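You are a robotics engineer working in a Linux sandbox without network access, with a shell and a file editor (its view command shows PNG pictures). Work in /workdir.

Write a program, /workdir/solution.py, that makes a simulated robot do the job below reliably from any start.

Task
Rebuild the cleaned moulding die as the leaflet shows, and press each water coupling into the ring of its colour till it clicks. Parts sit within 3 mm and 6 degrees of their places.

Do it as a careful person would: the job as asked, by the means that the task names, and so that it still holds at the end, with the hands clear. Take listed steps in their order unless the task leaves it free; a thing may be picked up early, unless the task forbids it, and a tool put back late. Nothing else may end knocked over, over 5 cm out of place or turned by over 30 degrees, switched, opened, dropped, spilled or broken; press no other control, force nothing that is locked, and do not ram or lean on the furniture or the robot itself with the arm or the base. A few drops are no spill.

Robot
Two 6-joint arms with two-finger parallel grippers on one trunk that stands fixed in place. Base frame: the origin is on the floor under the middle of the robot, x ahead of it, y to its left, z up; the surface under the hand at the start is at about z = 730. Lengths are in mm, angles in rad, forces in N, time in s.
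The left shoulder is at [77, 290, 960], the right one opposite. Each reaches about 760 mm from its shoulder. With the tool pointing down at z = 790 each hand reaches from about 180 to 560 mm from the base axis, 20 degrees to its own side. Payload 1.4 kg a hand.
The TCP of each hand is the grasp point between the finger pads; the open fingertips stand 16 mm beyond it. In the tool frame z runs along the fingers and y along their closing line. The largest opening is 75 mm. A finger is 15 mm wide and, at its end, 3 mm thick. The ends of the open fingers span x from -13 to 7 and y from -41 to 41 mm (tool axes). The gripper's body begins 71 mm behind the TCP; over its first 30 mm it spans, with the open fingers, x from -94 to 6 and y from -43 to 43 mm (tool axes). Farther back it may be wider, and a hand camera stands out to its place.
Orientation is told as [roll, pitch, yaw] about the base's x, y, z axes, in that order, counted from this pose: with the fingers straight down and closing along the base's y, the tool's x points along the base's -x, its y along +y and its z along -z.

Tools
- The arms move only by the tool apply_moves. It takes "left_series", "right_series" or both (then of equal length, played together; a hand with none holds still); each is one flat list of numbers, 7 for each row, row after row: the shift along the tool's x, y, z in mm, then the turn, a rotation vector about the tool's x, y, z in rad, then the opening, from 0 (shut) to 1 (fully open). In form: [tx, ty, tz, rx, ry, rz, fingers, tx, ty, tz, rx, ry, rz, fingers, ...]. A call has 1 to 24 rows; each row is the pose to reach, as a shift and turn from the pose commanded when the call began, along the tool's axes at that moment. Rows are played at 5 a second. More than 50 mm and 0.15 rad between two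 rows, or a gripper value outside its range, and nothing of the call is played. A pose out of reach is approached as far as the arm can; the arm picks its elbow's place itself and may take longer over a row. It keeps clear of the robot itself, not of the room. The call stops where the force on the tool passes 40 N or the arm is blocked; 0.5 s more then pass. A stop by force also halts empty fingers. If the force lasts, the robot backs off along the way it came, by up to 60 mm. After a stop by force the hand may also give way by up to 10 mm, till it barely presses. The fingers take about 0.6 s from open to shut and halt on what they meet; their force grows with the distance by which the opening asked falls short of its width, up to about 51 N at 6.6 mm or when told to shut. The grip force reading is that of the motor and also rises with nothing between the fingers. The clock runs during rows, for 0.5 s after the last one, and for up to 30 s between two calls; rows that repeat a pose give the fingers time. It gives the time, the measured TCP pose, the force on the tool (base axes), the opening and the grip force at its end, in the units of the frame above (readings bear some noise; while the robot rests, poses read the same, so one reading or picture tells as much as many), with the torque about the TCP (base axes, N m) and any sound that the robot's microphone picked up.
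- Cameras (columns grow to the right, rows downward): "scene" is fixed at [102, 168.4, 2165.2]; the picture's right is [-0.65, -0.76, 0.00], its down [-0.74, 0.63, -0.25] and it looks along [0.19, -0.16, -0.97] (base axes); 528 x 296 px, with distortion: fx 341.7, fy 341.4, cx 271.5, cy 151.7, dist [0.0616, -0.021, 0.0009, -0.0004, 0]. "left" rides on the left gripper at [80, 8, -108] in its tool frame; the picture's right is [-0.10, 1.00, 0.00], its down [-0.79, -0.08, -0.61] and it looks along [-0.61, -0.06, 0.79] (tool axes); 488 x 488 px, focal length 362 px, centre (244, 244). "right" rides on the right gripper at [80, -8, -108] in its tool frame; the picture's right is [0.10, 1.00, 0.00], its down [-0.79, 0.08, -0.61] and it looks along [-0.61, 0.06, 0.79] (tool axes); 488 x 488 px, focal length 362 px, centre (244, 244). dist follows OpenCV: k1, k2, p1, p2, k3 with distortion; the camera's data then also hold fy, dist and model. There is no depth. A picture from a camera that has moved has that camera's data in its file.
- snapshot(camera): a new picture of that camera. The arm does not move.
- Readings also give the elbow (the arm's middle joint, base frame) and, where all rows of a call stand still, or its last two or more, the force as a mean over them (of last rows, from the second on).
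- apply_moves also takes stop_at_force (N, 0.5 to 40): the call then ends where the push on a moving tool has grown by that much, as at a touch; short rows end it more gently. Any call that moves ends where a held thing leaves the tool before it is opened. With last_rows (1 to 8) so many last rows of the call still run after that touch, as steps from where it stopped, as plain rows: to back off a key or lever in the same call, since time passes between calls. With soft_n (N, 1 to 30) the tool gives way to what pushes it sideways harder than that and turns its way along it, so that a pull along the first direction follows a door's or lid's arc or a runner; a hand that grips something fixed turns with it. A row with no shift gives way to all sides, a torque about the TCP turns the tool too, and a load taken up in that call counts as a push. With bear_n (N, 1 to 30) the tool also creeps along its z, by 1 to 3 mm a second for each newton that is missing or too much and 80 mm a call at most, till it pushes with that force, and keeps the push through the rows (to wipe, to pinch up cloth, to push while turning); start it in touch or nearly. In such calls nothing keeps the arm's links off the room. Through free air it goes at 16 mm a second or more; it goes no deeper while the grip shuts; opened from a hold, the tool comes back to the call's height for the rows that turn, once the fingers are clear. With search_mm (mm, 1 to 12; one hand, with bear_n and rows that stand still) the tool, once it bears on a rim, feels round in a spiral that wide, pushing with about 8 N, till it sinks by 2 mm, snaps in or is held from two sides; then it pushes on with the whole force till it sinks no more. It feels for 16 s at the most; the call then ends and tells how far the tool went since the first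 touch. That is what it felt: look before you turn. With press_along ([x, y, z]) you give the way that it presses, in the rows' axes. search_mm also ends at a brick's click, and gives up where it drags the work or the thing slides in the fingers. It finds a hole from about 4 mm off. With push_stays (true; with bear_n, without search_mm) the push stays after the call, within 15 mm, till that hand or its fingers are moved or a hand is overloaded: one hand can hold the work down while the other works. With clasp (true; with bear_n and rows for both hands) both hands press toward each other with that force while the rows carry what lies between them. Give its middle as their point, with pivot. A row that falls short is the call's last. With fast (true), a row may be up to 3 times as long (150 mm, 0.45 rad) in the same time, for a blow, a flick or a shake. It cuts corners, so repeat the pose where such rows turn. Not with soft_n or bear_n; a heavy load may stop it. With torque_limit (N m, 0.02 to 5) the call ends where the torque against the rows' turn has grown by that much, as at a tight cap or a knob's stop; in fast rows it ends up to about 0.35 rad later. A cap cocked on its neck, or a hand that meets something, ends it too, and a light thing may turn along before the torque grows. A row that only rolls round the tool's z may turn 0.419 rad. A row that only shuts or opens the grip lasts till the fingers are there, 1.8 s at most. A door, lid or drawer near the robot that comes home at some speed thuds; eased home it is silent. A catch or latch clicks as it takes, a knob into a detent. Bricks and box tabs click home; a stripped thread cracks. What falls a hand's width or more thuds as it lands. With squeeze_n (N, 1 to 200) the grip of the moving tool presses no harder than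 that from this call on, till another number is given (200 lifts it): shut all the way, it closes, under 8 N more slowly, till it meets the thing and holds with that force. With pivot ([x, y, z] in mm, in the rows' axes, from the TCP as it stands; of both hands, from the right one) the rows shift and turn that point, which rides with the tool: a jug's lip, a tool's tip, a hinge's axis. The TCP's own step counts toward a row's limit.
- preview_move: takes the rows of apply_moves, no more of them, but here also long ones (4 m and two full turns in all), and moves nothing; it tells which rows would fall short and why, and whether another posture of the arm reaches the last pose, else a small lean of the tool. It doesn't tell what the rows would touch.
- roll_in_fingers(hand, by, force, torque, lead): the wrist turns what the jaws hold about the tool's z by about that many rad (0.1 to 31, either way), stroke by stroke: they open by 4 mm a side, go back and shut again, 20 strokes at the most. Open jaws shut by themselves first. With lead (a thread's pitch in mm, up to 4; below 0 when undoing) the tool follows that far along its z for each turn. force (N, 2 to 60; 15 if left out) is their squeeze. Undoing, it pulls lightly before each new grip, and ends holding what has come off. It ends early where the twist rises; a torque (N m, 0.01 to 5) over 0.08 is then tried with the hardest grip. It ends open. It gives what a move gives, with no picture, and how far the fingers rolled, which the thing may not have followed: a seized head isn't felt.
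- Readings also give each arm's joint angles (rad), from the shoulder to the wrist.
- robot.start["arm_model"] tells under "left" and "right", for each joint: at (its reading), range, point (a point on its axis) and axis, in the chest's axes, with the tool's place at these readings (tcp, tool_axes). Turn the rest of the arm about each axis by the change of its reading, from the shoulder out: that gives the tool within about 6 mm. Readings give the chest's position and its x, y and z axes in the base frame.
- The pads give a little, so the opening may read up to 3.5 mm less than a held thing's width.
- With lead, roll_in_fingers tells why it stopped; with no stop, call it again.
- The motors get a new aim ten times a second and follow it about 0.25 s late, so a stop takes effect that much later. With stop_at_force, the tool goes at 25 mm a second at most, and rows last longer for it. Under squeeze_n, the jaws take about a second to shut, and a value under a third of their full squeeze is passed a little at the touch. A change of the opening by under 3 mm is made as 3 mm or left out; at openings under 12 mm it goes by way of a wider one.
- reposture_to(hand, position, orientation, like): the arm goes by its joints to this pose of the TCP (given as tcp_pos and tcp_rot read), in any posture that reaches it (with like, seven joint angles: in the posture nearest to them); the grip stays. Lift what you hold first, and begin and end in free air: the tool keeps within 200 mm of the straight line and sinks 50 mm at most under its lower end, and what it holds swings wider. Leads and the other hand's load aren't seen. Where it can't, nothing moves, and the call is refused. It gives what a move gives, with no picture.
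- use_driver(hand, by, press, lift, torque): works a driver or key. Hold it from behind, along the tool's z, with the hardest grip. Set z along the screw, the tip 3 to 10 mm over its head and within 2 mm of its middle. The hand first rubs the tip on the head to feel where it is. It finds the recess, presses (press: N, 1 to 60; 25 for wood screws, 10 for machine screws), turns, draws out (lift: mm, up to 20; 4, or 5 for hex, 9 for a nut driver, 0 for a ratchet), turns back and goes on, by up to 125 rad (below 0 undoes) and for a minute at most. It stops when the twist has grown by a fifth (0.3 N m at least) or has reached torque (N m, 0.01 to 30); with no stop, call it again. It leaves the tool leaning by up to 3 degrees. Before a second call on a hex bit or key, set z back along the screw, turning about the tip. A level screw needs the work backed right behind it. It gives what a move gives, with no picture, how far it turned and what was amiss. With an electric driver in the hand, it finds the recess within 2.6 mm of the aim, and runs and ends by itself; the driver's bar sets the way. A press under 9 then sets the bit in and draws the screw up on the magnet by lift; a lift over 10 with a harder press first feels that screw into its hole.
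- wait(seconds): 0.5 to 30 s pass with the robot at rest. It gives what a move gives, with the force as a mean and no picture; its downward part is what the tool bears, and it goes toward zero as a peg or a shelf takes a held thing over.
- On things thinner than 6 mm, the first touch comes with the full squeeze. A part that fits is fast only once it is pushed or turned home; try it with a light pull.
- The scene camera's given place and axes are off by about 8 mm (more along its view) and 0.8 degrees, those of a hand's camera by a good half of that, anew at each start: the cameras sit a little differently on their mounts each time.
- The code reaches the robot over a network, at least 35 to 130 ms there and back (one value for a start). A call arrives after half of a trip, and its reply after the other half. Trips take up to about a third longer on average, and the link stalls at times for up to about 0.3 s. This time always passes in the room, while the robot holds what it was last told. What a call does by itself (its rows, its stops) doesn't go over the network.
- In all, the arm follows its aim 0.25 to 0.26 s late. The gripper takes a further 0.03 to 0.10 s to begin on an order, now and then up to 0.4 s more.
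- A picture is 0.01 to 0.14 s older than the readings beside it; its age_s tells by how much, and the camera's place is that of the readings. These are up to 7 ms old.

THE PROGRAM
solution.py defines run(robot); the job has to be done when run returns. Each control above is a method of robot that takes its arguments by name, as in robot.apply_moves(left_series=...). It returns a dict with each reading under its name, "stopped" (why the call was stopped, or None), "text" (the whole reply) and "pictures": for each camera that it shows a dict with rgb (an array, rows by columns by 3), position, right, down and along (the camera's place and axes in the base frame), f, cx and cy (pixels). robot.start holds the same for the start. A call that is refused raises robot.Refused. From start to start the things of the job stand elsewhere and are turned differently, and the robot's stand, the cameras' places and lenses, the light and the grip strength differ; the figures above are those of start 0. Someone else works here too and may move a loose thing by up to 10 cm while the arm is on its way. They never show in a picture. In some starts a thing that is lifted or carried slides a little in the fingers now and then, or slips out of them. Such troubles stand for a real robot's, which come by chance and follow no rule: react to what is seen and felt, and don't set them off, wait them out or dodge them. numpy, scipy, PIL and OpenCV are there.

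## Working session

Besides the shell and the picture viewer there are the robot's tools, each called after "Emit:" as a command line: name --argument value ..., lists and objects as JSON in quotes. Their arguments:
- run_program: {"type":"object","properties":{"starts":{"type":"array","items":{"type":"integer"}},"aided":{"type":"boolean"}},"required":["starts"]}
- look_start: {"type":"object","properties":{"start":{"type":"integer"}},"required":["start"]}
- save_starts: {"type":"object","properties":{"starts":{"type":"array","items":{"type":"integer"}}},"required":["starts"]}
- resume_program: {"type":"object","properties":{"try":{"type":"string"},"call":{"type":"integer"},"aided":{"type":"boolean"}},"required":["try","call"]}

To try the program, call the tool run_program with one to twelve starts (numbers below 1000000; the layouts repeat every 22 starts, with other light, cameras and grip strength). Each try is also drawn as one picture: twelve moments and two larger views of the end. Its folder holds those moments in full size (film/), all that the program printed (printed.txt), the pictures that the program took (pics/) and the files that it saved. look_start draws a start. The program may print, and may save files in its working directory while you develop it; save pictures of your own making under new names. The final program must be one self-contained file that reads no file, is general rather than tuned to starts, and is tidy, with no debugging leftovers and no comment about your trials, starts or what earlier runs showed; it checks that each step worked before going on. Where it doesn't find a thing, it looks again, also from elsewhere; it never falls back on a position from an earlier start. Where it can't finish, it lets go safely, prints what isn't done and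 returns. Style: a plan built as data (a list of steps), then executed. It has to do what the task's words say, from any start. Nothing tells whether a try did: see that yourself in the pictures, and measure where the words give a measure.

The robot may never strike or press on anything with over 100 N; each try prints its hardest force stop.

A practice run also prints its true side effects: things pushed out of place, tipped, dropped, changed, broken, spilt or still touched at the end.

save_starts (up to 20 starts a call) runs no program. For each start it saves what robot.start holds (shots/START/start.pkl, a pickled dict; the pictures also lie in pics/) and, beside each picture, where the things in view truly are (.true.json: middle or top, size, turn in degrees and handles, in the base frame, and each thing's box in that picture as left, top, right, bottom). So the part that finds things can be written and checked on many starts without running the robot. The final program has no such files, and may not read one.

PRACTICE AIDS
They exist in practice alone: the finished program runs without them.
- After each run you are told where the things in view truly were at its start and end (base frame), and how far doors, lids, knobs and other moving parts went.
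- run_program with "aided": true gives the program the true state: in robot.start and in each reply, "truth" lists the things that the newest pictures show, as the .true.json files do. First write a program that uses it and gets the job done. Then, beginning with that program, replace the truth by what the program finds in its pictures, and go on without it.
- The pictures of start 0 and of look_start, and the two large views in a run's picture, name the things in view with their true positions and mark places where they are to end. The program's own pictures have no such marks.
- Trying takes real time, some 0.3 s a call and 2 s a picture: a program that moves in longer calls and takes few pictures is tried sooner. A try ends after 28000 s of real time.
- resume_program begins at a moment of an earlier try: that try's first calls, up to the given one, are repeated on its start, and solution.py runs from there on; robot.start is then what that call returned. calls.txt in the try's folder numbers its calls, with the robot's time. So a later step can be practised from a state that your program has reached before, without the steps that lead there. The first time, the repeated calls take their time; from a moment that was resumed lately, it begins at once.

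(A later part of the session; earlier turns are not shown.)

View /workdir/v/t.png

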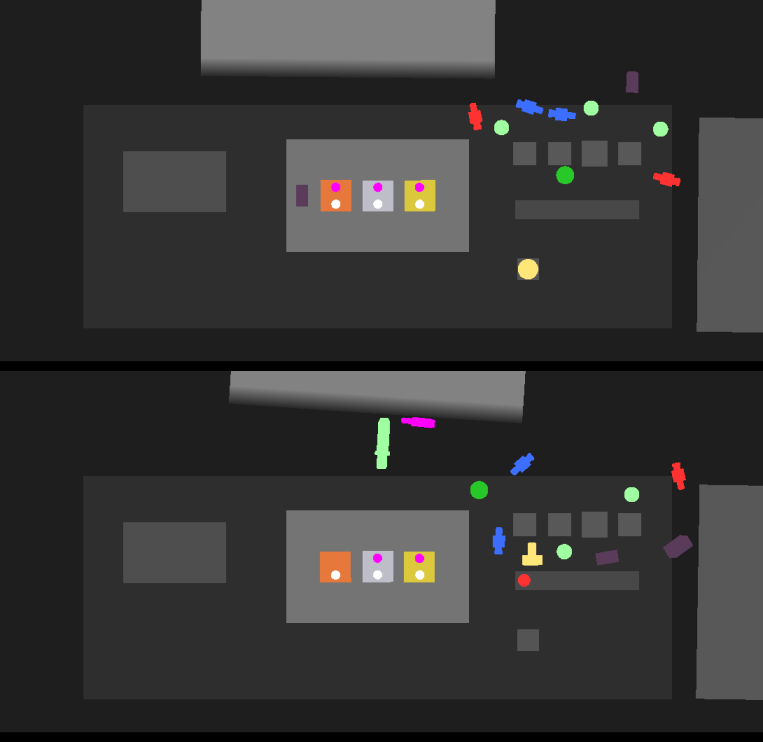

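```bash
cd /workdir && wc -l src/*.py && cat dev_tail.py && cat mk.sh
```

```text
   107 src/a_geom.py
   151 src/b_arm.py
   230 src/c_solids.py
    63 src/d_bench.py
    37 src/d_parts.py
    66 src/e_hand.py
   178 src/f_view.py
    59 src/g_fit.py
   188 src/g_votes.py
   184 src/g_wsearch.py
   279 src/h_arm.py
    45 src/i_look.py
   227 src/j_grips.py
   143 src/k_bench.py
   415 src/l_job.py
  2372 total


# ===== dev tail
import pickle,time,glob,traceback,re
GOON=False
np.set_printoptions(precision=1,suppress=True,linewidth=200,formatter=dict(float=lambda x:f'{x:.1f}'))
LOG=open('log.txt','w');SHEET=[];TRUTH={};RECS=[];ST=dict(call=0,t=0,pic=0,tag='',job=None,step=0,truth=None);T0=time.time()
_print=print
def print(*a,**k): _print(*a,**k) if k else note('PRINT',*a)
def note(*a): print(f"[{ST['call']} {ST['t']:.0f}s]",*a,file=LOG,flush=True)
class Spy:
    def __init__(s,r): s.r=r;s.start=r.start;s.Refused=r.Refused
    def __getattr__(s,n):
        def f(**k):
            if time.time()-T0>LIMIT: raise TimeoutError('LIMIT')
            if n=='apply_moves' and ST.get('drop') is not None:
                (key,rows),=k.items();rows=np.reshape(rows,(-1,7));j=ST['drop'];ST['drop']=None if rows[0,6]>0 else j-len(rows)
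                if ST['drop'] is not None and j<len(rows):
                    arm=ST['job'].active;ST['drop']=None;rows=np.vstack([rows,rows[-1],rows[-1]])[:j+3][:24];rows[j:,6]=(arm.gap+9)/75;ST['call']+=1;r=s.r.apply_moves(**{key:rows.ravel().tolist()})
                    note('INJECT');return dict(r,stopped='the held thing left the tool',text='left the tool')
            ST['call']+=1;r=getattr(s.r,n)(**k);ST['t']=r.get('time',ST['t'])
            if n=='snapshot' and k['camera']!='scene': ST['pic']=ST['call'];ST['truth']=r.get('truth');TRUTH.update({(t['name'],*np.round(np.array(t['centre'][:2])/6)):dict(t,call=ST['call']) for t in r.get('truth') or []})
            t=r['text']
            if n=='preview_move':
                if 'fall short' in t: note('PREVIEW',t[:260].replace('\n',' '))
            elif r.get('stopped') or re.search('heard|reach|crack',t): note('TEXT',n,r.get('stopped'),'|',' '.join(l for l in t.split('\n') if not re.match('(left|right)_|chest|time',l))[:300])
            ST['last']=r if n!='preview_move' and n!='snapshot' else ST.get('last')
            return r
        return f
def _crop(v,c,size,k):
    z=unit(c-v.eye);x=unit(cross(z,v.camera[:3,1]));y=cross(z,x);t=(np.arange(int(size*k))-size*k/2)/k
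    im=cv2.remap(v.rgb,v.project(c+t[None,:,None]*x+t[:,None,None]*y).astype(np.float32),None,cv2.INTER_CUBIC)
    return (255*(im/255.)**.7).astype(np.uint8),lambda Q:np.c_[(d:=(Q-v.eye)*(norm(c-v.eye)/((Q-v.eye)@z))[:,None])@x,d@y]*k+size*k/2
def shot(thing,view,text):
    size=max(60,2.6*thing.shape.reach);im,to=_crop(view,thing.middle,size,160/size);im=cv2.resize(im,(160,160))
    for p in np.rint(to(thing.outline(view.eye)[0][::2])).astype(int):
        if 0<=p[0]<160 and 0<=p[1]<160: im[p[1],p[0]]=(0,255,0)
    cv2.putText(im,text,(2,11),0,.38,(255,255,0));SHEET.append(im)
def wrapf(owner,name,after=None,before=None):
    f=owner[name] if isinstance(owner,dict) else getattr(owner,name)
    def g(*a,**k):
        b=before(*a,**k) if before else None
        r=f(*a,**k)
        if after: after(r,b,*a,**k)
        return r
    if isinstance(owner,dict): owner[name]=g
    else: setattr(owner,name,g)
def die_at():
    d=np.mean([inv(a.cal.foot(a.cal.x))[:2,3] for a in ST['job'].arms],0);return np.r_[np.round((d-[28,20])/50)*50+[28,20],773]
def versus(name,pose):
    T=[(norm(np.array(t['centre'])-die_at()-pose[:3,3]),i) for i,t in enumerate(ST['truth'] or []) if t['name']==name]
    if not T: return ''
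    t=ST['truth'][min(T)[1]];e=pose[:3,3]-(np.array(t['centre'])-die_at());h=unit(-ST['job'].active.tool[:3,0]*[1,1,0])
    return f"ERR {np.array([e@h,e@cross(EZ,h),e[2]])} tilt {np.degrees(np.arccos(np.clip(pose[2,2],-1,1))):.0f}/{t['tilt']}"
def _bf(r,b,thing,view,*a):
    name=next(n for n,s in SHAPES.items() if s is thing.shape);W=ST['job'].active.tool@r[0] if ST['tag']=='hand' else r[0]
    d=difference(r[0],thing.pose);note('  fit',ST['tag'],'pic',ST['pic'],f'share {r[1]:.2f}','d',d[:3],np.degrees(d[3:]),'at',r[0][:3,3],versus(name,W));shot(Thing(thing.shape,r[0]),view,f"{ST['pic']} {ST['tag']} {r[1]:.2f}")
    RECS.append(dict(tag=ST['tag'],pic=ST['pic'],camera=view.camera,prior=thing.pose,fit=r[0],share=r[1],name=next(n for n,s in SHAPES.items() if s is thing.shape),side=ST['job'].active.side,gap=ST['job'].active.gap,mount=ST['job'].active.cal.mount(),truth=ST['truth'],tool=ST['job'].active.tool,die=die_at()))
wrapf(globals(),'two_fits',lambda r,*a:_bf((r[1] if r[1][1]>max(r[0][1]+.15,.62) else r[0]) if ST['tag']=='hand' else max(r,key=lambda f:f[1]),*a))
for _o,_n,_t in ((Bench,'confirm','see'),(Load,'measure','hand')): wrapf(_o,_n,before=lambda *a,_t=_t,**k:ST.update(tag=_t))
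wrapf(Bench,'align',lambda r,b,s,v,rough,bl:ST['job'].explored and note('  align',rough,r[0],'moved',apply(v.camera@inv(b),g:=v.ground([244,200],0) if v.eye[2]>40 else v.eye)-g),lambda s,v,*a:v.camera)
wrapf(Arm,'creep',lambda r,b,s,tool,p,*a,**k:note('  crept',*a,*k,'to',tool[:3,3],r,'miss',s.miss(p),'calls',ST['call']-b,'F',s.reading('wrist_force')),lambda *a,**k:ST['call'])
wrapf(Arm,'grip',lambda r,b,s,o,*a,**k:note('  grip',round(o,1),'gap',s.gap,'N',s.reading('grip_force'),'miss',s.miss(TIPS) if hasattr(s,'miss') else ''))
wrapf(Arm,'settle',lambda r,b,s,tool,p:note('  settled',s.miss(p),'calls',ST['call']-b),lambda *a,**k:ST['call'])
wrapf(Arm,'bear',lambda r,b,s,f,*a:f<0 and note('  bear',round(f,1),'miss',s.miss(s.point),'F',s.reading('wrist_force')))
wrapf(Job,'lift',lambda r,b,s,arm,load:r or note('  STUCK'))
wrapf(Arm,'go',lambda r,*a,**k:r or note('  NO ROUTE',a[2][:3,3]))
wrapf(Job,'enter',lambda r,b,s,arm,load,tool,place:note('  enter','tip xy off',(apply(arm.tool,load.tip)-apply(tool,load.tip))[:2],'depth',round(place.mouth-apply(arm.tool,load.tip)[2],1),'F',arm.reading('wrist_force')))
wrapf(Job,'take',lambda r,*a:note(' took',bool(r)),lambda s,m:note(' TAKE',m.part.name,m.part.middle,f"up{m.part.pose[2,2]:.2f} {m.arm.side} risk {m.risk:.2f} lean {np.arcsin(-m.tool[2,0]):+.2f} roll {m.tool[2,1]:+.2f} w{m.width:.0f}+{m.play:.0f} held",m.held[:3,3],'->',m.place.pose[:3,3],round(m.place.pose[2,2])))
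wrapf(Job,'bring',lambda r,b,s,arm,load,place:note('  brought',r[0].pose[:3,3],f'lean {np.arcsin(-r[1][2,0]):+.2f}','early',round((r[1]@load.held)[2,3]-r[0].pose[2,3],1)))
wrapf(Job,'search_near',lambda r,b,s,arm,lost,*_:note(' SEARCHED',lost.name,lost.middle,'new',[(p.name,p.middle.round(1).tolist(),round(float(p.pose[2,2]),2),round(float(p.merit),2)) for p in s.bench.loose if p not in b],'missing',s.bench.missing()),lambda s,*a:list(s.bench.loose))
RNG=np.random.default_rng();DROP=0.2
wrapf(Job,'take',lambda r,*a:ST.update(drop=int(RNG.integers(6,44)) if r and RNG.random()<DROP else None))
wrapf(Job,'put',None,None);wrapf(Job,'bring',lambda *a:ST.update(drop=None))
def _lost(r,b,s,*a):
    m=s.bench.missing()
    if m: note(' LOST',[(t['name'],(np.array(t['centre'])-die_at()).tolist(),t['tilt']) for t in s.arms[0].robot.snapshot(camera='scene').get('truth') or [] if t['name'] in m and all(norm(p.middle-np.array(t['centre'])+die_at())>6 for p in s.bench.parts())])
wrapf(Job,'search_near',_lost);wrapf(Job,'search_all',_lost);wrapf(Job,'search_all',lambda r,b,s,*a:note(' SEARCHED ALL missing',s.bench.missing()))
wrapf(Job,'next_move',lambda r,b,s,name,seat:r or (note(' NO MOVE',[(p.middle.round(1).tolist(),p.pose[:3,2].round(2).tolist()) for p in s.bench.loose if p.name==name]),pickle.dump(dump(s),open(f"nomove{ST['call']}.pkl",'wb'))))
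def _ep(r,b,s,wanted,hints=()):
    T=lambda L:[(t.name,t.pose,2*t.shape.half) for t in L];job=ST['job']
    pickle.dump(dict(views=[dict(png=cv2.imencode('.png',np.asarray(v.rgb))[1],camera=v.camera,free=cv2.imencode('.png',v.free)[1],gain=v.lens.gain,f=v.lens.f) for v in s.views],wanted=wanted,hints=T(hints),furn=T(job.bench.furniture),parts=T(job.bench.parts()),
        low=np.array(s.corners[0][:2]),high=np.array(s.corners[1][:2]),found=T(r),truth=dict(TRUTH),die=die_at()),open(f"ep{ST['call']}.pkl",'wb'))
wrapf(Search,'find',_ep)
def dump(job):
    T=lambda L:[(t.name,t.pose,2*t.shape.half) for t in L];b=job.bench
    return dict(step=ST['step'],call=ST['call'],t=ST['t'],loose=T(b.loose),fitted=T(b.fitted),furn=T(b.furniture),active=job.active and job.active.side,start={k:v for k,v in ST['start'].items()},
        arms=[dict(cal={k:v for k,v in vars(a.cal).items() if k!='chain'},gain=a.lens.gain,**{k:v for k,v in vars(a).items() if k not in('robot','cal','chain','lens','reply')}) for a in job.arms])
def restore(robot,c):
    now=robot.start;robot.start=c['start'];ST['start']=c['start'];job=Job(robot);b=job.bench;b.furniture=[Thing(Box(z,'any'),p,n) for n,p,z in c['furn']];b.ground=b.ground.plus(b.furniture)
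    b.loose,b.fitted=([Thing(SHAPES[n],p,n) for n,p,z in c[k]] for k in('loose','fitted'));job.explored=True;job.active=None
    for a,d in zip(job.arms,c['arms']):
        d=dict(d);vars(a.cal).update(d.pop('cal'));a.lens.gain=d.pop('gain');d.pop('lags',0);vars(a).update(d);a.reply=now if 'left_tcp_pos' in now else robot.wait(seconds=.5)
        if a.side==c['active']: job.active=a
    ST.update(step=c['step'],call=c['call']);return job
def run(robot):
    ST['id']=SIG.get(tuple(np.round(robot.start['right_tcp_pos'],1))) if 'right_tcp_pos' in robot.start else None;only=ONLY.get(ST['id'],ONLY.get('else')) if isinstance(ONLY,dict) else ONLY
    robot=Spy(robot);res=[]
    try:
        if RESUME: job=ST['job']=restore(robot,pickle.load(open(RESUME,'rb')))
        else:
            ST['start']=dict(robot.start);job=ST['job']=Job(robot);job.survey()
            note('found',len(job.bench.loose),[(p.name,p.middle.round().tolist(),round(float(p.merit),2)) for p in job.bench.loose if p.merit<.66],'real',round(time.time()-T0))
        for i,step in enumerate(PLAN):
            if i<ST['step'] or only and i not in only: continue
            ST['step']=i;pickle.dump(dump(job),open(f"ck{i}_{ST['call']}.pkl",'wb'));note('STEP',i,step.name,step.x,step.y,'real',round(time.time()-T0))
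            d=job.fit(step);res.append('+' if d else f'[{i}]');note('RESULT',d)
            if not d and not GOON: break
        job.park()
    except Exception:
        note(traceback.format_exc());_print(traceback.format_exc()[-400:])
    _print(''.join(res),'real',round(time.time()-T0),'cpu',round(time.process_time()),'MB',__import__('resource').getrusage(0).ru_maxrss//1024)
    S=SHEET+[np.zeros((160,160,3),np.uint8)]*(-len(SHEET)%10)
    for k in range(0,len(S),60): cv2.imwrite(f'sheet{k//60}.jpg',np.vstack([np.hstack(S[i:i+10]) for i in range(k,min(k+60,len(S)),10)])[...,::-1])
    pickle.dump(RECS,open('recs.pkl','wb'))
#!/bin/sh
# [LIMIT=secs] [EXP=file] mk.sh 'ONLY list|{start:list}' 'RESUME path'
cd /workdir; { cat src/[a-w]_*.py; echo; echo "ONLY=${1:-None};RESUME=${2:-None};LIMIT=${LIMIT:-2700}"; cat sig.txt dev_tail.py $EXP; } > solution.py; python3 -m py_compile solution.py && (python3 -m pyflakes solution.py 2>/dev/null | head)
```

```bash
cd /workdir && cat src/j_grips.py && cat t35.py
```

```text
# --------------------------------------------------------- choosing the grips
# Risks are rough numbers that add up; 1 is about as bad as two more moves of a part.

class Grips:
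    """Ways to hold a part: its frames in tool axes, each with its width and its risk."""

    def __init__(self, poses, widths, risks):
        self.poses, self.widths, self.risks = np.asarray(poses), np.asarray(widths), np.asarray(risks)


def held_poses(shape):
    """Frames of a shape between the fingers."""
    swings = about(EY, np.arange(48) * np.pi / 24)
    if isinstance(shape, Box):
        faces = np.concatenate([about(EZ, [0, np.pi / 2]), about(EX, [np.pi / 2, -np.pi / 2])])
        k, face, x, z = combinations(np.arange(0, 48, 2), np.arange(4), np.arange(-7, 10, 4), np.arange(6, 23, 2.5))
        return frame(swings[k] @ DOWN @ faces[face], np.c_[x, 0 * x, z])
    depths = np.array([13.2, 11.5, 10, 7.5, 4.5])
    k, level, z = combinations(np.arange(-18, 19), steps(3 - shape.half[2], shape.half[2] - 2, 3.5), depths)
    sideways = frame(swings[k] @ DOWN, np.c_[0 * z + 0.5, 0 * z, z]) @ frame(p=-level[:, None] * EZ)
    endways = [frame(turn(side * EX * np.pi / 2) @ turn(EZ * np.pi / 2), [x, 0, z])
               for side in (-1, 1) for x in (0.5, 3) for z in depths]
    return np.concatenate([sideways, endways])


@functools.cache
def grips_of(shape):
    """The grips in which the pads bear well on a shape."""
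    skin, found = shape.skin(1.3 if isinstance(shape, Turned) else 2.5), []
    for pose in held_poses(shape):
        x, y, z = (points := apply(pose, skin)).T
        outside = np.max([x - FINGER_FRONT, z - FINGER_TIP, finger_back(z) - x], 0)
        width = 2 * np.abs(y[outside < 1.5]).max(initial=0)
        bite = np.min([6.7 - x, 14.1 - z, x + np.minimum(12 - z / 2, 9), z + 15], 0)
        touched = (np.abs(y) > width / 2 - 0.3) & (bite > 0)
        if touched.sum() > 3 and width < 60 and z.min() > -45:
            span = norm(points[touched].std(0) * [1, 0, 1])
            offset = points[touched].mean(0) * [1, 0, 1] - pose[:3, 3]
            risk = (2.5 * np.exp(-min(bite[touched].max(), 5.5) / 1.3) + 1.5 * np.exp(-span / 1.3)
                    + 2 * np.exp(-outside[np.abs(y) > width / 2 + 0.6].min(initial=9))
                    + 0.03 * norm(cross(offset, pose[:3, 2])) + 0.004 * norm(offset))
            if risk < 0.9:
                found.append((pose, width, risk))
    return Grips(*zip(*found))


def levelled(pose):
    """A round part's pose, spun so that its y axis is level."""
    axis = pose[:3, 2]
    side = unit(cross(EZ, axis) if abs(axis[2]) < 0.9999 else cross(axis, EX))
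    return frame(np.c_[cross(side, axis), side, axis], pose[:3, 3])


class Place:
    """Where a part rests, depth mm deep in a hole, and the poses in which a hand may have it there.

    From a slack hole a part may be let go aslant: it rights itself.
    """

    def __init__(self, shape, pose, depth=0.0, risk=0.0, spins=48, slack=False, click=False):
        self.shape, self.pose, self.depth, self.slack, self.click = shape, pose, depth, slack, click
        self.mouth, self.tight = pose[2, 3] - shape.half[2] + depth, depth > 0 and not slack
        origin, spins = (pose, 2) if isinstance(shape, Box) else (levelled(pose), spins)
        spin, tilt = combinations(np.arange(spins) * 2 * np.pi / spins, [0, 0.13, 0.26] if slack else [0])
        mouth = frame(p=(depth - shape.half[2]) * EZ)
        aslant = shifted(mouth @ frame(about(EY, tilt)), shape.half[0] * tilt[:, None] * EZ) @ inv(mouth)
        self.poses, self.risks, self.exact = origin @ frame(about(EZ, spin)) @ aslant, risk + 1.2 * tilt, tilt == 0

    def holds(self, pose):
        """Whether a part at this pose sits all the way down in the hole, the right way round."""
        off = pose[:3, 3] - self.pose[:3, 3]
        square = isinstance(self.shape, Turned) or abs(pose[:3, 0] @ self.pose[:3, 0]) > 0.99
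        return norm(off[:2]) < 2.2 and -6 < off[2] < 2 and pose[2, 2] > 0.996 and square

    def putting(self, grips):
        """What putting a part here adds to the risk; a leaning hand's camera sees a tight hole badly."""
        lean = np.arccos(np.clip(-slants(self.poses, grips)[2], -1, 1))
        blind = np.where(lean < 0.7, 0, np.inf if self.click else 1.5)
        return np.float32(self.risks[:, None] + self.tight * (2.5 * np.maximum(lean - 0.3, 0) + blind))


class Room:
    """What a hand has to keep clear of: fixed things, and loose ones, which fall at a touch."""

    RADII = (0, 2, 4, 7, 11)
    WEIGHTS = np.array([0.1, 0.35, 0.12, 0.04, 0.0, 1.0, 1.3, 0.6, 0.2, 0.05])
    SOFTNESS = np.repeat([1.0, 2.5], 5)

    def __init__(self, fixed, loose):
        self.heights = fixed.plus(loose)
        maps = fixed, Heights(np.full_like(fixed.cells, 3 * TABLE)).plus(loose)
        self.cells = np.stack([heights.grown(r).cells.ravel() for heights in maps for r in self.RADII], -1)

    def headroom(self, tools, points):
        """For each frame and each map: how far the lowest of the points is above what stands near it."""
        rows = np.float32(shifted(tools, np.r_[0.5 - Heights.CORNER, 0])[:, :3].transpose(1, 2, 0))
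        x, y, z = np.float32(np.c_[points, np.ones(len(points))]) @ rows
        under = self.cells.take(x.astype(np.int32) * np.int32(Heights.SIZE[1]) + y.astype(np.int32), 0, mode="clip")
        return np.subtract(z[..., None], under, out=under).min(0)

    def risk(self, headroom):
        risk = np.exp(-np.maximum(headroom, 0) / self.SOFTNESS) @ self.WEIGHTS
        return np.where(headroom[..., [0, 5]].min(-1) < 0, np.inf, risk)


def way_out(tools):
    """The direction nearest to straight up in which the open fingers slide off a part."""
    closing = tools[..., :3, 1]
    return unit(EZ - closing * closing[..., 2:])


def slants(poses, grips):
    """For each pose of a part and each grip: how steeply the tool's x, y and z axes rise."""
    return [np.float32(poses[:, 2, :3]) @ np.float32(grips.poses[:, axis, :3].T) for axis in range(3)]


def taking(poses, grips):
    """What taking a part adds to the risk; a strongly leaning hand's camera sees it badly."""
    return grips.risks + 1.5 * np.maximum(slants(poses, grips)[2] + 0.8, 0)


def rate(arm, poses, grips, room, plays=(5,)):
    """For each pose of a part and each grip: the risk of having the hand there, and the best play of the fingers."""
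    risks, best_play = np.full((2, len(poses), len(grips.poses)), np.inf, np.float32)
    back, roll, up = slants(poses, grips)
    pairs, body = np.argwhere((up < -0.36) & (np.abs(roll) < 0.45) & (back < 0.6)), body_points(arm.cal.mount())
    for chunk in np.array_split(pairs, len(pairs) // 2000 + 1):
        tools = poses[chunk[:, 0]] @ inv(grips.poses[chunk[:, 1]])
        keep = room.headroom(tools, np.vstack([[0, 0, 12], body[::7] - 4 * EZ]))[:, 0] > 0
        keep[keep] = arm.can_reach(tools[keep], 0.03)
        keep[keep] = arm.can_reach(shifted(tools[keep], 45 * EZ), 0.02)
        (i, k), tools = chunk[keep].T, tools[keep]

        def fingers(play, lift=0):
            aside, above = tools[:, :3, 1] * (grips.widths[k, None] / 2 + play), lift * way_out(tools)
            return np.minimum(*[room.headroom(shifted(tools, side * aside + above), FINGER * [1, side, 1])
                                for side in (-1, 1)])

        shut, lifts = room.headroom(tools, body) - 4, [0]
        if len(plays) > 1:
            shut, lifts = np.minimum(shut, fingers(0)), [0, 15]
        options = [room.risk(np.min([shut] + [fingers(play, lift) for lift in lifts], 0)) + 2 * np.exp(-play / 1.6)
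                   for play in plays]
        posture = 0.6 * np.exp((0.03 - arm.cal.margin(tools)) / 0.06) + 0.6 * (1 + up[i, k]) + 2 * roll[i, k] ** 2
        risks[i, k] = np.min(options, 0) + posture + 0.7 * count_near(tools, arm.failed, 15, 0.2)
        best_play[i, k] = np.array(plays)[np.argmin(options, 0)]
    return risks, best_play


def laid(shape, turns, xs, ys, z, risk, spins=2):
    """Places on a level face, for each of the turns and spots."""
    k, x, y = combinations(np.arange(len(turns)), xs, ys)
    poses = frame(turns[k], np.c_[x, y, z - (shape.corners @ turns[:, 2].T).min(0)[k]])
    return [Place(shape, pose, risk=risk + 0.1 * (pose[0, 3] < -150), spins=spins) for pose in poses]


def stages(shape, parts, used=()):
    """Free places where a part can wait: on the mat before the die, on the die or in a hole.

    A spot that has been used before without success counts as riskier.
    """
    headings, row = about(EZ, np.arange(24) * np.pi / 12), np.arange(-150, 151, 60)
    if isinstance(shape, Box):
        turns = np.concatenate([headings @ R for R in [*about(EX, np.arange(3) * np.pi / 2), turn(EY * np.pi / 2)]])
        places = laid(shape, turns, [-165, -125], row, MAT, 0.1) + laid(shape, turns, [-54], [-54, 54], 0, 0.15)
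    else:
        stem, upright = shape.z[shape.r.argmax()] + shape.half[2], np.eye(3)[None]
        places = laid(shape, headings @ turn(EY * np.pi / 2), [-165, -125], row, MAT, 0.1)
        places += laid(shape, upright, [-150], row, MAT, 0.8, 24) + laid(shape, upright, [-56], [-54, 54], 0, 1.3, 24)
        places += [Place(shape, pose, min(stem, 12), 0.3, 24) for pose in racked(shape)]
        places += [Place(shape, frame(p=[x, y, shape.half[2] - stem]), stem, 0.1, 24, slack=True)
                   for x, y, r in PILLAR_HOLES if shape.r[1] + 1.5 < r < shape.r.max() - 1]
    for place in places:
        place.risks += 0.4 * sum(norm(other.pose[:3, 3] - place.pose[:3, 3]) < 20 for other in used)
    return [place for place in places if all(part.distance(place.pose[:3, 3]) > shape.half[0] + 22 for part in parts)]


@dataclass
class Move:
    """One carry of a part: by which arm, in which grip, from which frame of the tool and to which place."""

    part: Thing
    arm: Arm
    held: np.ndarray
    width: float
    play: float
    tool: np.ndarray
    place: Place
    risk: float


CARRY = 0.5


def picks_of(arms, part, room):
    """For each arm, pose and grip: the risk of picking a part, and the best play of the fingers."""
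    grips, poses = grips_of(part.shape), Place(part.shape, part.pose).poses
    risks, plays = zip(*[rate(arm, poses, grips, room, (3, 5.5, 9)) for arm in arms])
    return np.array(risks) + taking(poses, grips), np.array(plays)


def first_move(arms, part, goals, between, room):
    """The first of the least risky series of carries that brings a part to one of the goals, or None."""
    grips, places, (picks, plays) = grips_of(part.shape), goals + between, picks_of(arms, part, room)
    if np.isinf(picks.min()):
        return None
    poses, extra, exact = joined([(place.poses, place.putting(grips), place.exact) for place in places])
    firsts = np.cumsum([0] + [len(place.poses) for place in places[:-1]])
    takes, puts = [], []
    for arm in arms:
        risks = rate(arm, poses, grips, room)[0]
        takes.append(np.minimum.reduceat(np.where(exact[:, None], risks + taking(poses, grips), np.inf), firsts) + CARRY)
        puts.append(np.minimum.reduceat(risks + extra, firsts))
    takes, puts = np.array(takes), np.array(puts)
    rest = np.r_[np.zeros(len(goals)), np.full(len(between), np.inf)]
    for _ in range(3):
        rest = np.minimum(rest, (takes + (puts + rest[:, None]).min(1, keepdims=True)).min((0, 2)))
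    onward = puts + rest[:, None]
    total = picks + onward.min(1)[:, None] + CARRY
    a, i, k = np.unravel_index(total.argmin(), total.shape)
    if np.isinf(total[a, i, k]):
        return None
    tool = Place(part.shape, part.pose).poses[i] @ inv(grips.poses[k])
    return Move(part, arms[a], grips.poses[k], grips.widths[k], plays[a, i, k], tool, places[onward[a, :, k].argmin()],
                total[a, i, k])
exec(open('dv.py').read())
ims=[]
for p,name,st in (('46/nomove1363','lock block',10),('47/nomove1048','tall core pin',8)):
    job=restore(f'runs/028_start{p}.pkl');b=job.bench;part=[x for x in b.loose if x.name==name][0]
    print(part.pose[:3].round(2).tolist(),[(x.name[:7],x.middle.round().tolist()) for x in b.loose if norm(x.middle-part.middle)<150])
    near=[x for x in b.loose if norm(x.middle-part.middle)<150]
    for lab,room in (('all',b.room(part)),('no near',b.room(*near)),('no furn',Room(bare_bench().plus(b.fitted),[]))):
        r,_=picks_of(job.arms,part,room);print(lab,r.min((1,2)),np.isfinite(r).sum((1,2)))
    m=first_move(job.arms,part,[job.seat(PLAN[st])],stages(part.shape,b.parts(part)),b.room(part));print(m and desc(m))
    ims.append(plan_view(b.parts(),b.furniture))
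save('t',np.vstack(ims))
```

```bash
cd /workdir && cat src/l_job.py
```

```text
# -------------------------------------------------------------------- the job

@dataclass(frozen=True)
class Step:
    """A part goes depth mm deep into the hole at (x, y), whose mouth is at the given height."""

    name: str
    x: float
    y: float
    depth: float
    mouth: float = 0.0
    click: bool = False


PLAN = [*(Step(f"{metal} insert", 0, y, 16) for metal, y in (("copper", 60), ("steel", 0), ("brass", -60))),
        *(Step("short core pin", -12, y, 15, 14) for y in (-60, 0, 60)),
        *(Step("tall core pin", 12, y, 15, 14) for y in (-60, 0, 60)),
        *(Step("lock block", 0, y, 15) for y in (108, -108)),
        Step("sprue bush", -54, 0, 18),
        *(Step(f"{colour} water coupling", x, y, 12, click=True) for colour, x, y in RINGS),
        *(Step("thick guide pillar" if r > 8 else "guide pillar", x, y, 20) for x, y, r in PILLAR_HOLES)]

# Views of the die that calibrate an arm: distance, heading, lean and roll of the hand.
FIRST_LOOKS = [(400, 0.3, 0.3, 0), (300, 1.1, 0.1, 0.25), (280, 0.5, 0.55, 0), (290, -0.8, 0.1, -0.3),
               (270, -0.5, 0.5, 0.3), (280, 0.2, -0.15, 0), (280, 1.0, 0.3, -0.35)]
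NEAR_CORNER, FAR_CORNER = (250, 540), (320, 640)       # of the regions in which parts are sought
TIPS = np.array([1.0, 0, 10])


def unexplored():
    """Heights that allow for anything on the bench and for the leaflet behind it."""
    x, y = Heights.grid()
    leaflet = np.minimum(TABLE + (x - 115) * 1.96, 230) * (np.abs(y) < 330)
    return Heights(np.maximum(45, leaflet).astype(np.float32))


class Job:
    def __init__(self, robot):
        self.base = frame(p=[-428, -20, TABLE - BENCH_HEIGHT])
        self.arms = [Arm(robot, side, self.base) for side in ("left", "right")]
        self.bench, self.active, self.views = Bench([step.name for step in PLAN]), self.arms[1], []
        self.explored, self.fast, self.used = False, False, []

    # Getting about

    def heights(self, without=None):
        return self.bench.heights(without) if self.explored else unexplored()

    def park(self):
        arm = self.active
        if arm:
            self.go(arm, arm.cal.base @ frame(tool_axes(0.5 * arm.sign, 0.1), [280, 470 * arm.sign, 930]))
        self.active = None

    def go(self, arm, tool, opening=OPENING):
        """Moves an empty hand to a frame, with the other arm out of its way; False if no way is found."""
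        if self.active is not arm:
            self.park()
        self.active = arm
        return arm.go(tool, self.heights(), opening, swept_points(max(opening, arm.gap), arm.cal.mount()))

    # Looking

    def calibrate(self, arm):
        """Learns from pictures of the die where the arm and its camera truly are."""
        arm.cal.base, views, target = self.base, [], 15 * arm.sign * EY
        for distance, heading, lean, roll in FIRST_LOOKS * 2:
            if len(arm.cal.samples) == len(FIRST_LOOKS):
                break
            tools = viewpoints(arm, target, distance + steps(-40, 40, 40), self.heights(), steps(-0.2, 0.6, 0.1),
                               [roll * arm.sign], 30 if views else 45)
            wanted = tool_axes(arm.radial(target) + heading * arm.sign, lean, roll * arm.sign)
            unlike = norm(turn_of(tools[:, :3, :3] @ wanted.T))
            unlike += np.abs(norm(apply(tools, arm.cal.mount()[:3, 3]) - target) - distance) / 200
            if not any(self.go(arm, tool) for tool in tools[np.argsort(unlike)[:4]]):
                continue
            view = arm.look()
            guess, covariance = view.camera, find_die(view)
            if covariance is None:
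                continue
            if not self.views + views:
                error, spot = view.camera @ inv(guess), view.ground(view.lens.centre, 0)
                arm.cal.base = (frame(turn(turn_of(error[:3, :3]) * EZ), spot)
                                @ frame(p=-apply(inv(error), spot) * [1, 1, 0]) @ self.base)
            arm.cal.learn(*view.readings, view.camera, covariance)
            views.append(view)
        if len(views) < 4:
            raise Trouble(f"the {arm.side} camera does not find the die")
        fingers = View(np.mean([view.rgb for view in views], 0), arm.lens, arm.cal.mount(), np.full(arm.lens.size, 255, np.uint8))
        covariance = align_camera(fingers, finger_outline(), (8, 5, 3, 2, 2), (3, 0.01))[2]
        arm.cal.learn_mount(fingers.camera, covariance)
        self.base = arm.cal.foot(arm.cal.x)
        return views

    def look_over(self, arm, x, y, count, distances):
        """Pictures of the bench at these spots, from many sides."""
        spots = np.c_[x, y, 0 * x]
        spots[:, 2] = self.bench.ground.at(spots) + 10
        tools = viewpoints(arm, spots[::len(spots) // 35 + 1], distances, self.heights())
        return [self.bench.look(arm) for tool in tour(arm, tools, spots, self.bench.heights(), count) if self.go(arm, tool)]

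    def look_over_side(self, arm, corner, count, distances):
        x, y = combinations(np.arange(-220, corner[0] - 35, 30), np.arange(-30, corner[1] - 20, 30) * arm.sign)
        beside = (np.abs(x) > 80) | (np.abs(y) > 130) | self.explored
        return self.look_over(arm, x[beside], y[beside], count, distances)

    def survey(self):
        """Calibrates both arms and finds all the parts."""
        for arm in self.arms:
            views = self.calibrate(arm)
            views += self.look_over_side(arm, NEAR_CORNER, 12, [270, 340])
            arm.cal.local = np.eye(4)
            for view in views:
                view.camera = arm.cal.tool(*view.readings) @ arm.cal.mount()
                self.bench.align(view, False, self.bench.things())
            balance(views)
            self.views += views
        bench = self.bench
        bench.furniture = find_furniture(self.views)
        bench.ground = bench.ground.plus(bench.furniture)
        bench.search(self.views, [TABLE_FRONT, -NEAR_CORNER[1]], NEAR_CORNER)
        self.explored, self.views = True, []

    def search_near(self, arm, lost, place=None):
        """Looks afresh round a part that is not as it should be, and finds again what is missing."""
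        bench, spot, reach = self.bench, lost.middle[:2], 130
        x, y = combinations(*[c + steps(-reach, reach, 26) for c in spot])
        near = (np.hypot(x - spot[0], y - spot[1]) < reach) & (x > TABLE_FRONT) & (x < 260)
        views = self.look_over(arm, x[near], y[near], 6, [220, 290])
        views += self.look_over(arm, *[c + steps(-12, 12, 12) for c in spot], 3, [160, 200])
        bench.loose.remove(lost)
        known, hints = list(bench.loose), [lost] + ([Thing(lost.shape, place.pose, lost.name)] if place else [])
        bench.search(views, np.maximum(spot - reach - 20, [TABLE_FRONT, -620]), spot + reach + 20, hints)
        for part in bench.loose:
            part.examined |= part not in known and norm(part.middle[:2] - spot) < 15
        if len(bench.loose) <= len(known):
            self.search_all([270, 340])

    def search_all(self, distances):
        """Looks over the whole bench again, as far as the arms reach."""
        views = [view for arm in self.arms for view in self.look_over_side(arm, FAR_CORNER, 15, distances)]
        self.bench.search(views, [TABLE_FRONT, -FAR_CORNER[1]], FAR_CORNER)

    # Carrying

    def clear_above(self, tool, direction, least, points, without=None):
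        """The nearest frame back along a direction at which points of the tool can shake without touching anything."""
        tools = shifted(tool, steps(least, least + 90, 3)[:, None] * direction)
        clear = self.heights(without).grown(6).headroom(apply(tools, points)) > 9
        return tools[clear.argmax() if clear.any() else -1]

    def let_go(self, arm, opening):
        """Opens the fingers and draws the hand up."""
        with contextlib.suppress(Trouble):
            arm.relax()
        with contextlib.suppress(Trouble):
            arm.grip(opening)
            least = np.clip(85 - arm.aim[2, 3], 0, 25)
            arm.slide(self.clear_above(arm.aim, way_out(arm.aim), least, hand_points(opening, arm.cal.mount())), 6)

    def take(self, move):
        """Grips a part; None if it turns out not to be as the move assumes."""
        part, arm, before = move.part, move.arm, move.part.pose
        opening = min(move.width + 2 * move.play, OPENING)
        hover = self.clear_above(move.tool, way_out(move.tool), 25, hand_points(opening, arm.cal.mount()))
        if not self.go(arm, hover, opening):
            return None
        view = self.bench.look(arm)
        if not self.bench.confirm(part, view) or not self.bench.confirm_turn(part, view):
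            self.search_near(arm, part)
            return None
        if norm(difference(part.pose, before) * [1, 1, 1, 20, 20, 20]) > 3.5 + 0.5 * len(self.used):
            return None
        hover, tool = part.pose @ inv(before) @ np.array([hover, move.tool])
        arm.settle(hover, TIPS)
        if not arm.approach(tool, TIPS, 2.2, way_out(tool)) or arm.miss(TIPS)[2] < -4.5:
            raise Trouble(f"something is in the way at the {part.name}")
        for _ in range(3):
            if arm.miss(TIPS)[2] < -0.8:
                arm.creep(tool, TIPS)
        shift = apply(inv(arm.tool), part.middle) - move.held[:3, 3]
        load = Load(arm, part, shifted(move.held, shift * [1, 0, 1]), move.width)
        arm.grip(0)
        if not -4.5 < arm.gap - move.width < 2.5:
            raise Trouble(f"the grip on the {part.name} is not as it should be")
        arm.point = load.held[:3, 3]
        return load

    def lift(self, arm, load):
        """Lifts a part clear of what is round it; False if it does not follow a light pull."""
        arm.bear(weight(load.part.shape))
        start, clear = arm.tool, self.clear_above(arm.aim, EZ, 0, load.points, load.part)
        for rise in (12, 22):
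            if clear[2, 3] - start[2, 3] > 8 and arm.tool[2, 3] - start[2, 3] < 5:
                arm.slide(shifted(start, rise * EZ), 4)
        if arm.miss(arm.point)[2] > 15:
            return False
        arm.slide(shifted(clear, max(arm.aim[2, 3] - clear[2, 3], 0) * EZ), 6)
        return True

    def choose_put(self, arm, load, places, room, inertia):
        """The place and the tool's frame there that suit the way a part is held; it may be let go early."""
        grips, options = Grips([load.held], [load.width], [0]), [(np.inf, None, None)]
        for place in places:
            heights = [0] if place.click else [0, 1.5, 3, 5, 8] if place.depth else [0, 1.5, 3]
            i, early = combinations(np.arange(len(place.poses)), heights)
            poses = shifted(place.poses[i], early[:, None] * EZ)
            tools = poses @ inv(load.held)
            risks = rate(arm, poses, grips, room)[0][:, 0] + place.putting(grips)[i, 0] + 0.12 * early
            risks += inertia * np.abs(arm.cal.joints(tools) - arm.posture).max(1)
            options.append((risks.min(), place, tools[risks.argmin()]))
        return min(options, key=lambda option: option[0])[1:]

    def bring(self, arm, load, place):
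        """Brings a part to rest just above a place, or else above any free one: (the place, the tool's frame there)."""
        room, part, looked, settled = self.bench.room(load.part), load.part, False, False
        for tries_left in range(7, -1, -1):
            place, tool = self.choose_put(arm, load, [place] if place else [], room, 1.5 if looked else 0.15)
            if not place:
                place, tool = self.choose_put(arm, load, stages(part.shape, self.bench.parts(part)), room, 0.15)
            if not place:
                break
            hover = self.clear_above(tool, EZ, place.depth + 13, load.points, part)
            off = difference(hover, arm.tool)
            if looked and (norm(off[:2]) < 5 and norm(off[3:]) < 0.08 or not tries_left):
                if not settled:
                    arm.settle(hover, load.tip)
                if settled or not place.tight or not tries_left:
                    return place, tool
                settled = True
            elif looked and norm(off[:2]) < 15 and norm(off[3:]) < 0.2:
                arm.slide(shifted(hover, max(arm.aim[2, 3] - hover[2, 3], 0) * EZ))
                settled = False
            elif arm.go(shifted(hover, max(70 - (hover @ arm.cal.mount())[2, 3], 0) * EZ), self.heights(part), 0, load.points):
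                looked, settled = True, False
            else:
                looked = False
                continue
            load.measure(self.bench.look(arm, load))
        raise Trouble(f"there is no place for the {part.name} as it is held")

    def enter(self, arm, load, tool, place):
        """Lowers a part into a tight hole; as long as it lands on the rim, it tries the likeliest spot that is left."""
        def lowered(depth):
            return shifted(tool, [*spot, place.mouth - depth - bottom[2]])

        def reached():
            return place.mouth - apply(arm.tool, load.tip)[2]

        def caught(at):
            return 0.85 * np.exp(-(norm(spots - at[..., None, :]) / 1.3) ** 4)

        bottom, light = apply(tool, load.tip), arm.force
        spots = np.column_stack(combinations(*[steps(-3.5, 3.5, 0.5)] * 2))
        sight_line = unit((bottom - apply(tool, arm.cal.mount()[:3, 3]))[:2])
        odds = (1 + (spots ** 2).sum(1) - 0.5 * (spots @ sight_line) ** 2) ** -2.5
        for _ in range(8):
            spot = spots[(caught(spots) @ odds).argmax()]
            if not arm.approach(lowered(-1.5), load.tip, 1.6):
                break
            arm.slide(lowered(8), 2)
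            if reached() < 4.5:
                arm.bear(light - 2.5, 3)
            if reached() > 4.5:
                full = place.mouth - bottom[2]
                arm.slide(lowered(full + 1), 3, light)
                if reached() < full - 1.5:
                    arm.bear(light - 4, 4)
                return
            odds *= 1 - caught((apply(arm.tool, load.tip) - bottom)[:2])
            arm.slide(lowered(-11), 5, light)
        raise Trouble(f"the {load.part.name} does not go in")

    def press(self, arm, load):
        """Pushes straight down, harder and harder, till it clicks."""
        clicks = arm.clicks
        with contextlib.suppress(Stopped):
            for force in (6, 11, *range(14, 33, 2)):
                if arm.clicks == clicks:
                    arm.bear(-force)
            arm.bear(0.0, 6)
        if arm.clicks == clicks:
            raise Trouble(f"the {load.part.name} does not click")
        self.fast = True

    def put(self, arm, load, place):
        """Puts a part down; the place that it went to."""
        place, tool = self.bring(arm, load, place)
        if place.tight:
            self.enter(arm, load, tool, place)
        else:
            arm.creep(tool, load.tip)
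        if place.click:
            self.press(arm, load)
        load.part.pose = frame((place.pose if place.slack else tool @ load.held)[:3, :3], place.pose[:3, 3])
        load.part.wobble = 0.06 if place.slack else 0.012
        return place

    def deliver(self, arm, load, place):
        """Takes a gripped part to a place, or to a free one if that fails; None if it is left anywhere else."""
        for place in [place] * 2 + [None] * 2:
            try:
                if self.lift(arm, load):
                    return self.put(arm, load, place)
                self.fast = True
                return None
            except Dropped:
                raise
            except Trouble as trouble:
                print(trouble)
        arm.creep(shifted(arm.aim, -self.heights(load.part).headroom(apply(arm.tool, load.points)) * EZ), load.tip)
        return None

    def carry(self, move):
        """Makes one move of a part, and then sees where the part is."""
        part, arm, load, place = move.part, move.arm, None, None
        try:
            load = self.take(move)
            if not load:
                return
            place = self.deliver(arm, load, move.place)
        except Trouble as trouble:
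            print(trouble)
            arm.failed += [] if load else [move.tool]
        if load and not place:
            fall = self.heights(part).headroom(apply(arm.tool @ load.held, part.shape.skin(3.0)))
            part.pose = shifted(arm.tool @ load.held, -max(fall, 0) * EZ)
        self.let_go(arm, move.width + (10 if load else 2 * move.play))
        if not place or not self.bench.confirm(part, self.bench.look(arm), place):
            self.search_near(arm, part, place or load and move.place)

    # The steps

    def seat(self, step):
        """The place at which a step's part belongs; a pin's hole is where its insert has come to lie."""
        shape, spot = SHAPES[step.name], np.array([step.x, step.y, step.mouth], float)
        for part in self.bench.fitted:
            for x, y, _ in getattr(part.shape, "holes", ()):
                off = apply(part.pose, [x, y, part.shape.half[2]]) - spot
                spot += np.clip(off, -0.5, 0.5) * [0.6, 0.6, 0] * (norm(off) < 5)
        return Place(shape, frame(p=spot + (shape.half[2] - step.depth) * EZ), step.depth, click=step.click)

    def choose_move(self, parts, seat):
        """The first move of whichever part is easiest to bring to a seat, or None."""
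        bench, moves = self.bench, []
        for staged in (False, True):
            for part in parts:
                between = stages(part.shape, bench.parts(part), self.used) if staged else []
                moves.append(first_move(self.arms, part, [seat], between, bench.room(part)))
            if any(move and move.risk < 1.7 for move in moves):
                break
        return min(filter(None, moves), key=lambda move: move.risk, default=None)

    def make_room(self, part):
        """A move that puts aside a neighbour which makes picking a part risky, or None."""
        def risk(*without):
            return min(picks_of(self.arms, part, bench.room(part, *without))[0].min(), 9.0)

        bench = self.bench
        near = [other for other in bench.loose if other is not part and norm(other.middle - part.middle) < 150]
        now = risk()
        if now < 1.5 or now < risk(*near) + 1.2:
            return None
        for other in sorted(near, key=lambda other: risk(other) + norm(other.middle - part.middle) / 200):
            places = [place for place in stages(other.shape, bench.parts(other))
                      if not over_die(place.pose[:3, 3]) and norm(place.pose[:3, 3] - part.middle) > 120
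                      and place.pose[2, 2] > other.pose[2, 2] - 0.5]
            move = first_move(self.arms, other, places, [], bench.room(other)) if places else None
            if move and move.risk < now + 0.5:
                return move
        return None

    def next_move(self, name, seat):
        """What to do next to get a part of this name to a seat; one that is on the die already comes first."""
        parts = [part for part in self.bench.loose if part.name == name]
        on_die = [part for part in parts if over_die(part.middle)]
        move = self.choose_move(on_die, seat) or self.choose_move([part for part in parts if part not in on_die], seat)
        asides = (self.make_room(part) for part in ([move.part] if move else parts))
        return next(filter(None, asides), move)

    def fit(self, step):
        """Carries out one step; whether its part is seen in its place."""
        bench, seat, searches = self.bench, self.seat(step), [[210, 250], [240, 300]]
        self.used = []
        for arm in self.arms:
            arm.refused, arm.failed = [], []
        for _ in range(18):
            move, self.fast = self.next_move(step.name, seat), False
            if move:
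                self.carry(move)
                self.used.append(move.place)
            elif searches:
                self.search_all(searches.pop())
            else:
                break
            if (self.fast or not step.click) and bench.accept(step.name, seat):
                return True
        return False


def run(robot):
    job, to_do = Job(robot), list(PLAN)
    try:
        job.survey()
        while to_do and job.fit(to_do[0]):
            to_do.pop(0)
    except (Trouble, robot.Refused) as trouble:
        print(trouble)
    job.park()
    for step in to_do:
        print(f"not done: the {step.name} at ({step.x}, {step.y}) on the die")
    if not to_do:
        print("done: every part is seen in its place, and every coupling has clicked")
```

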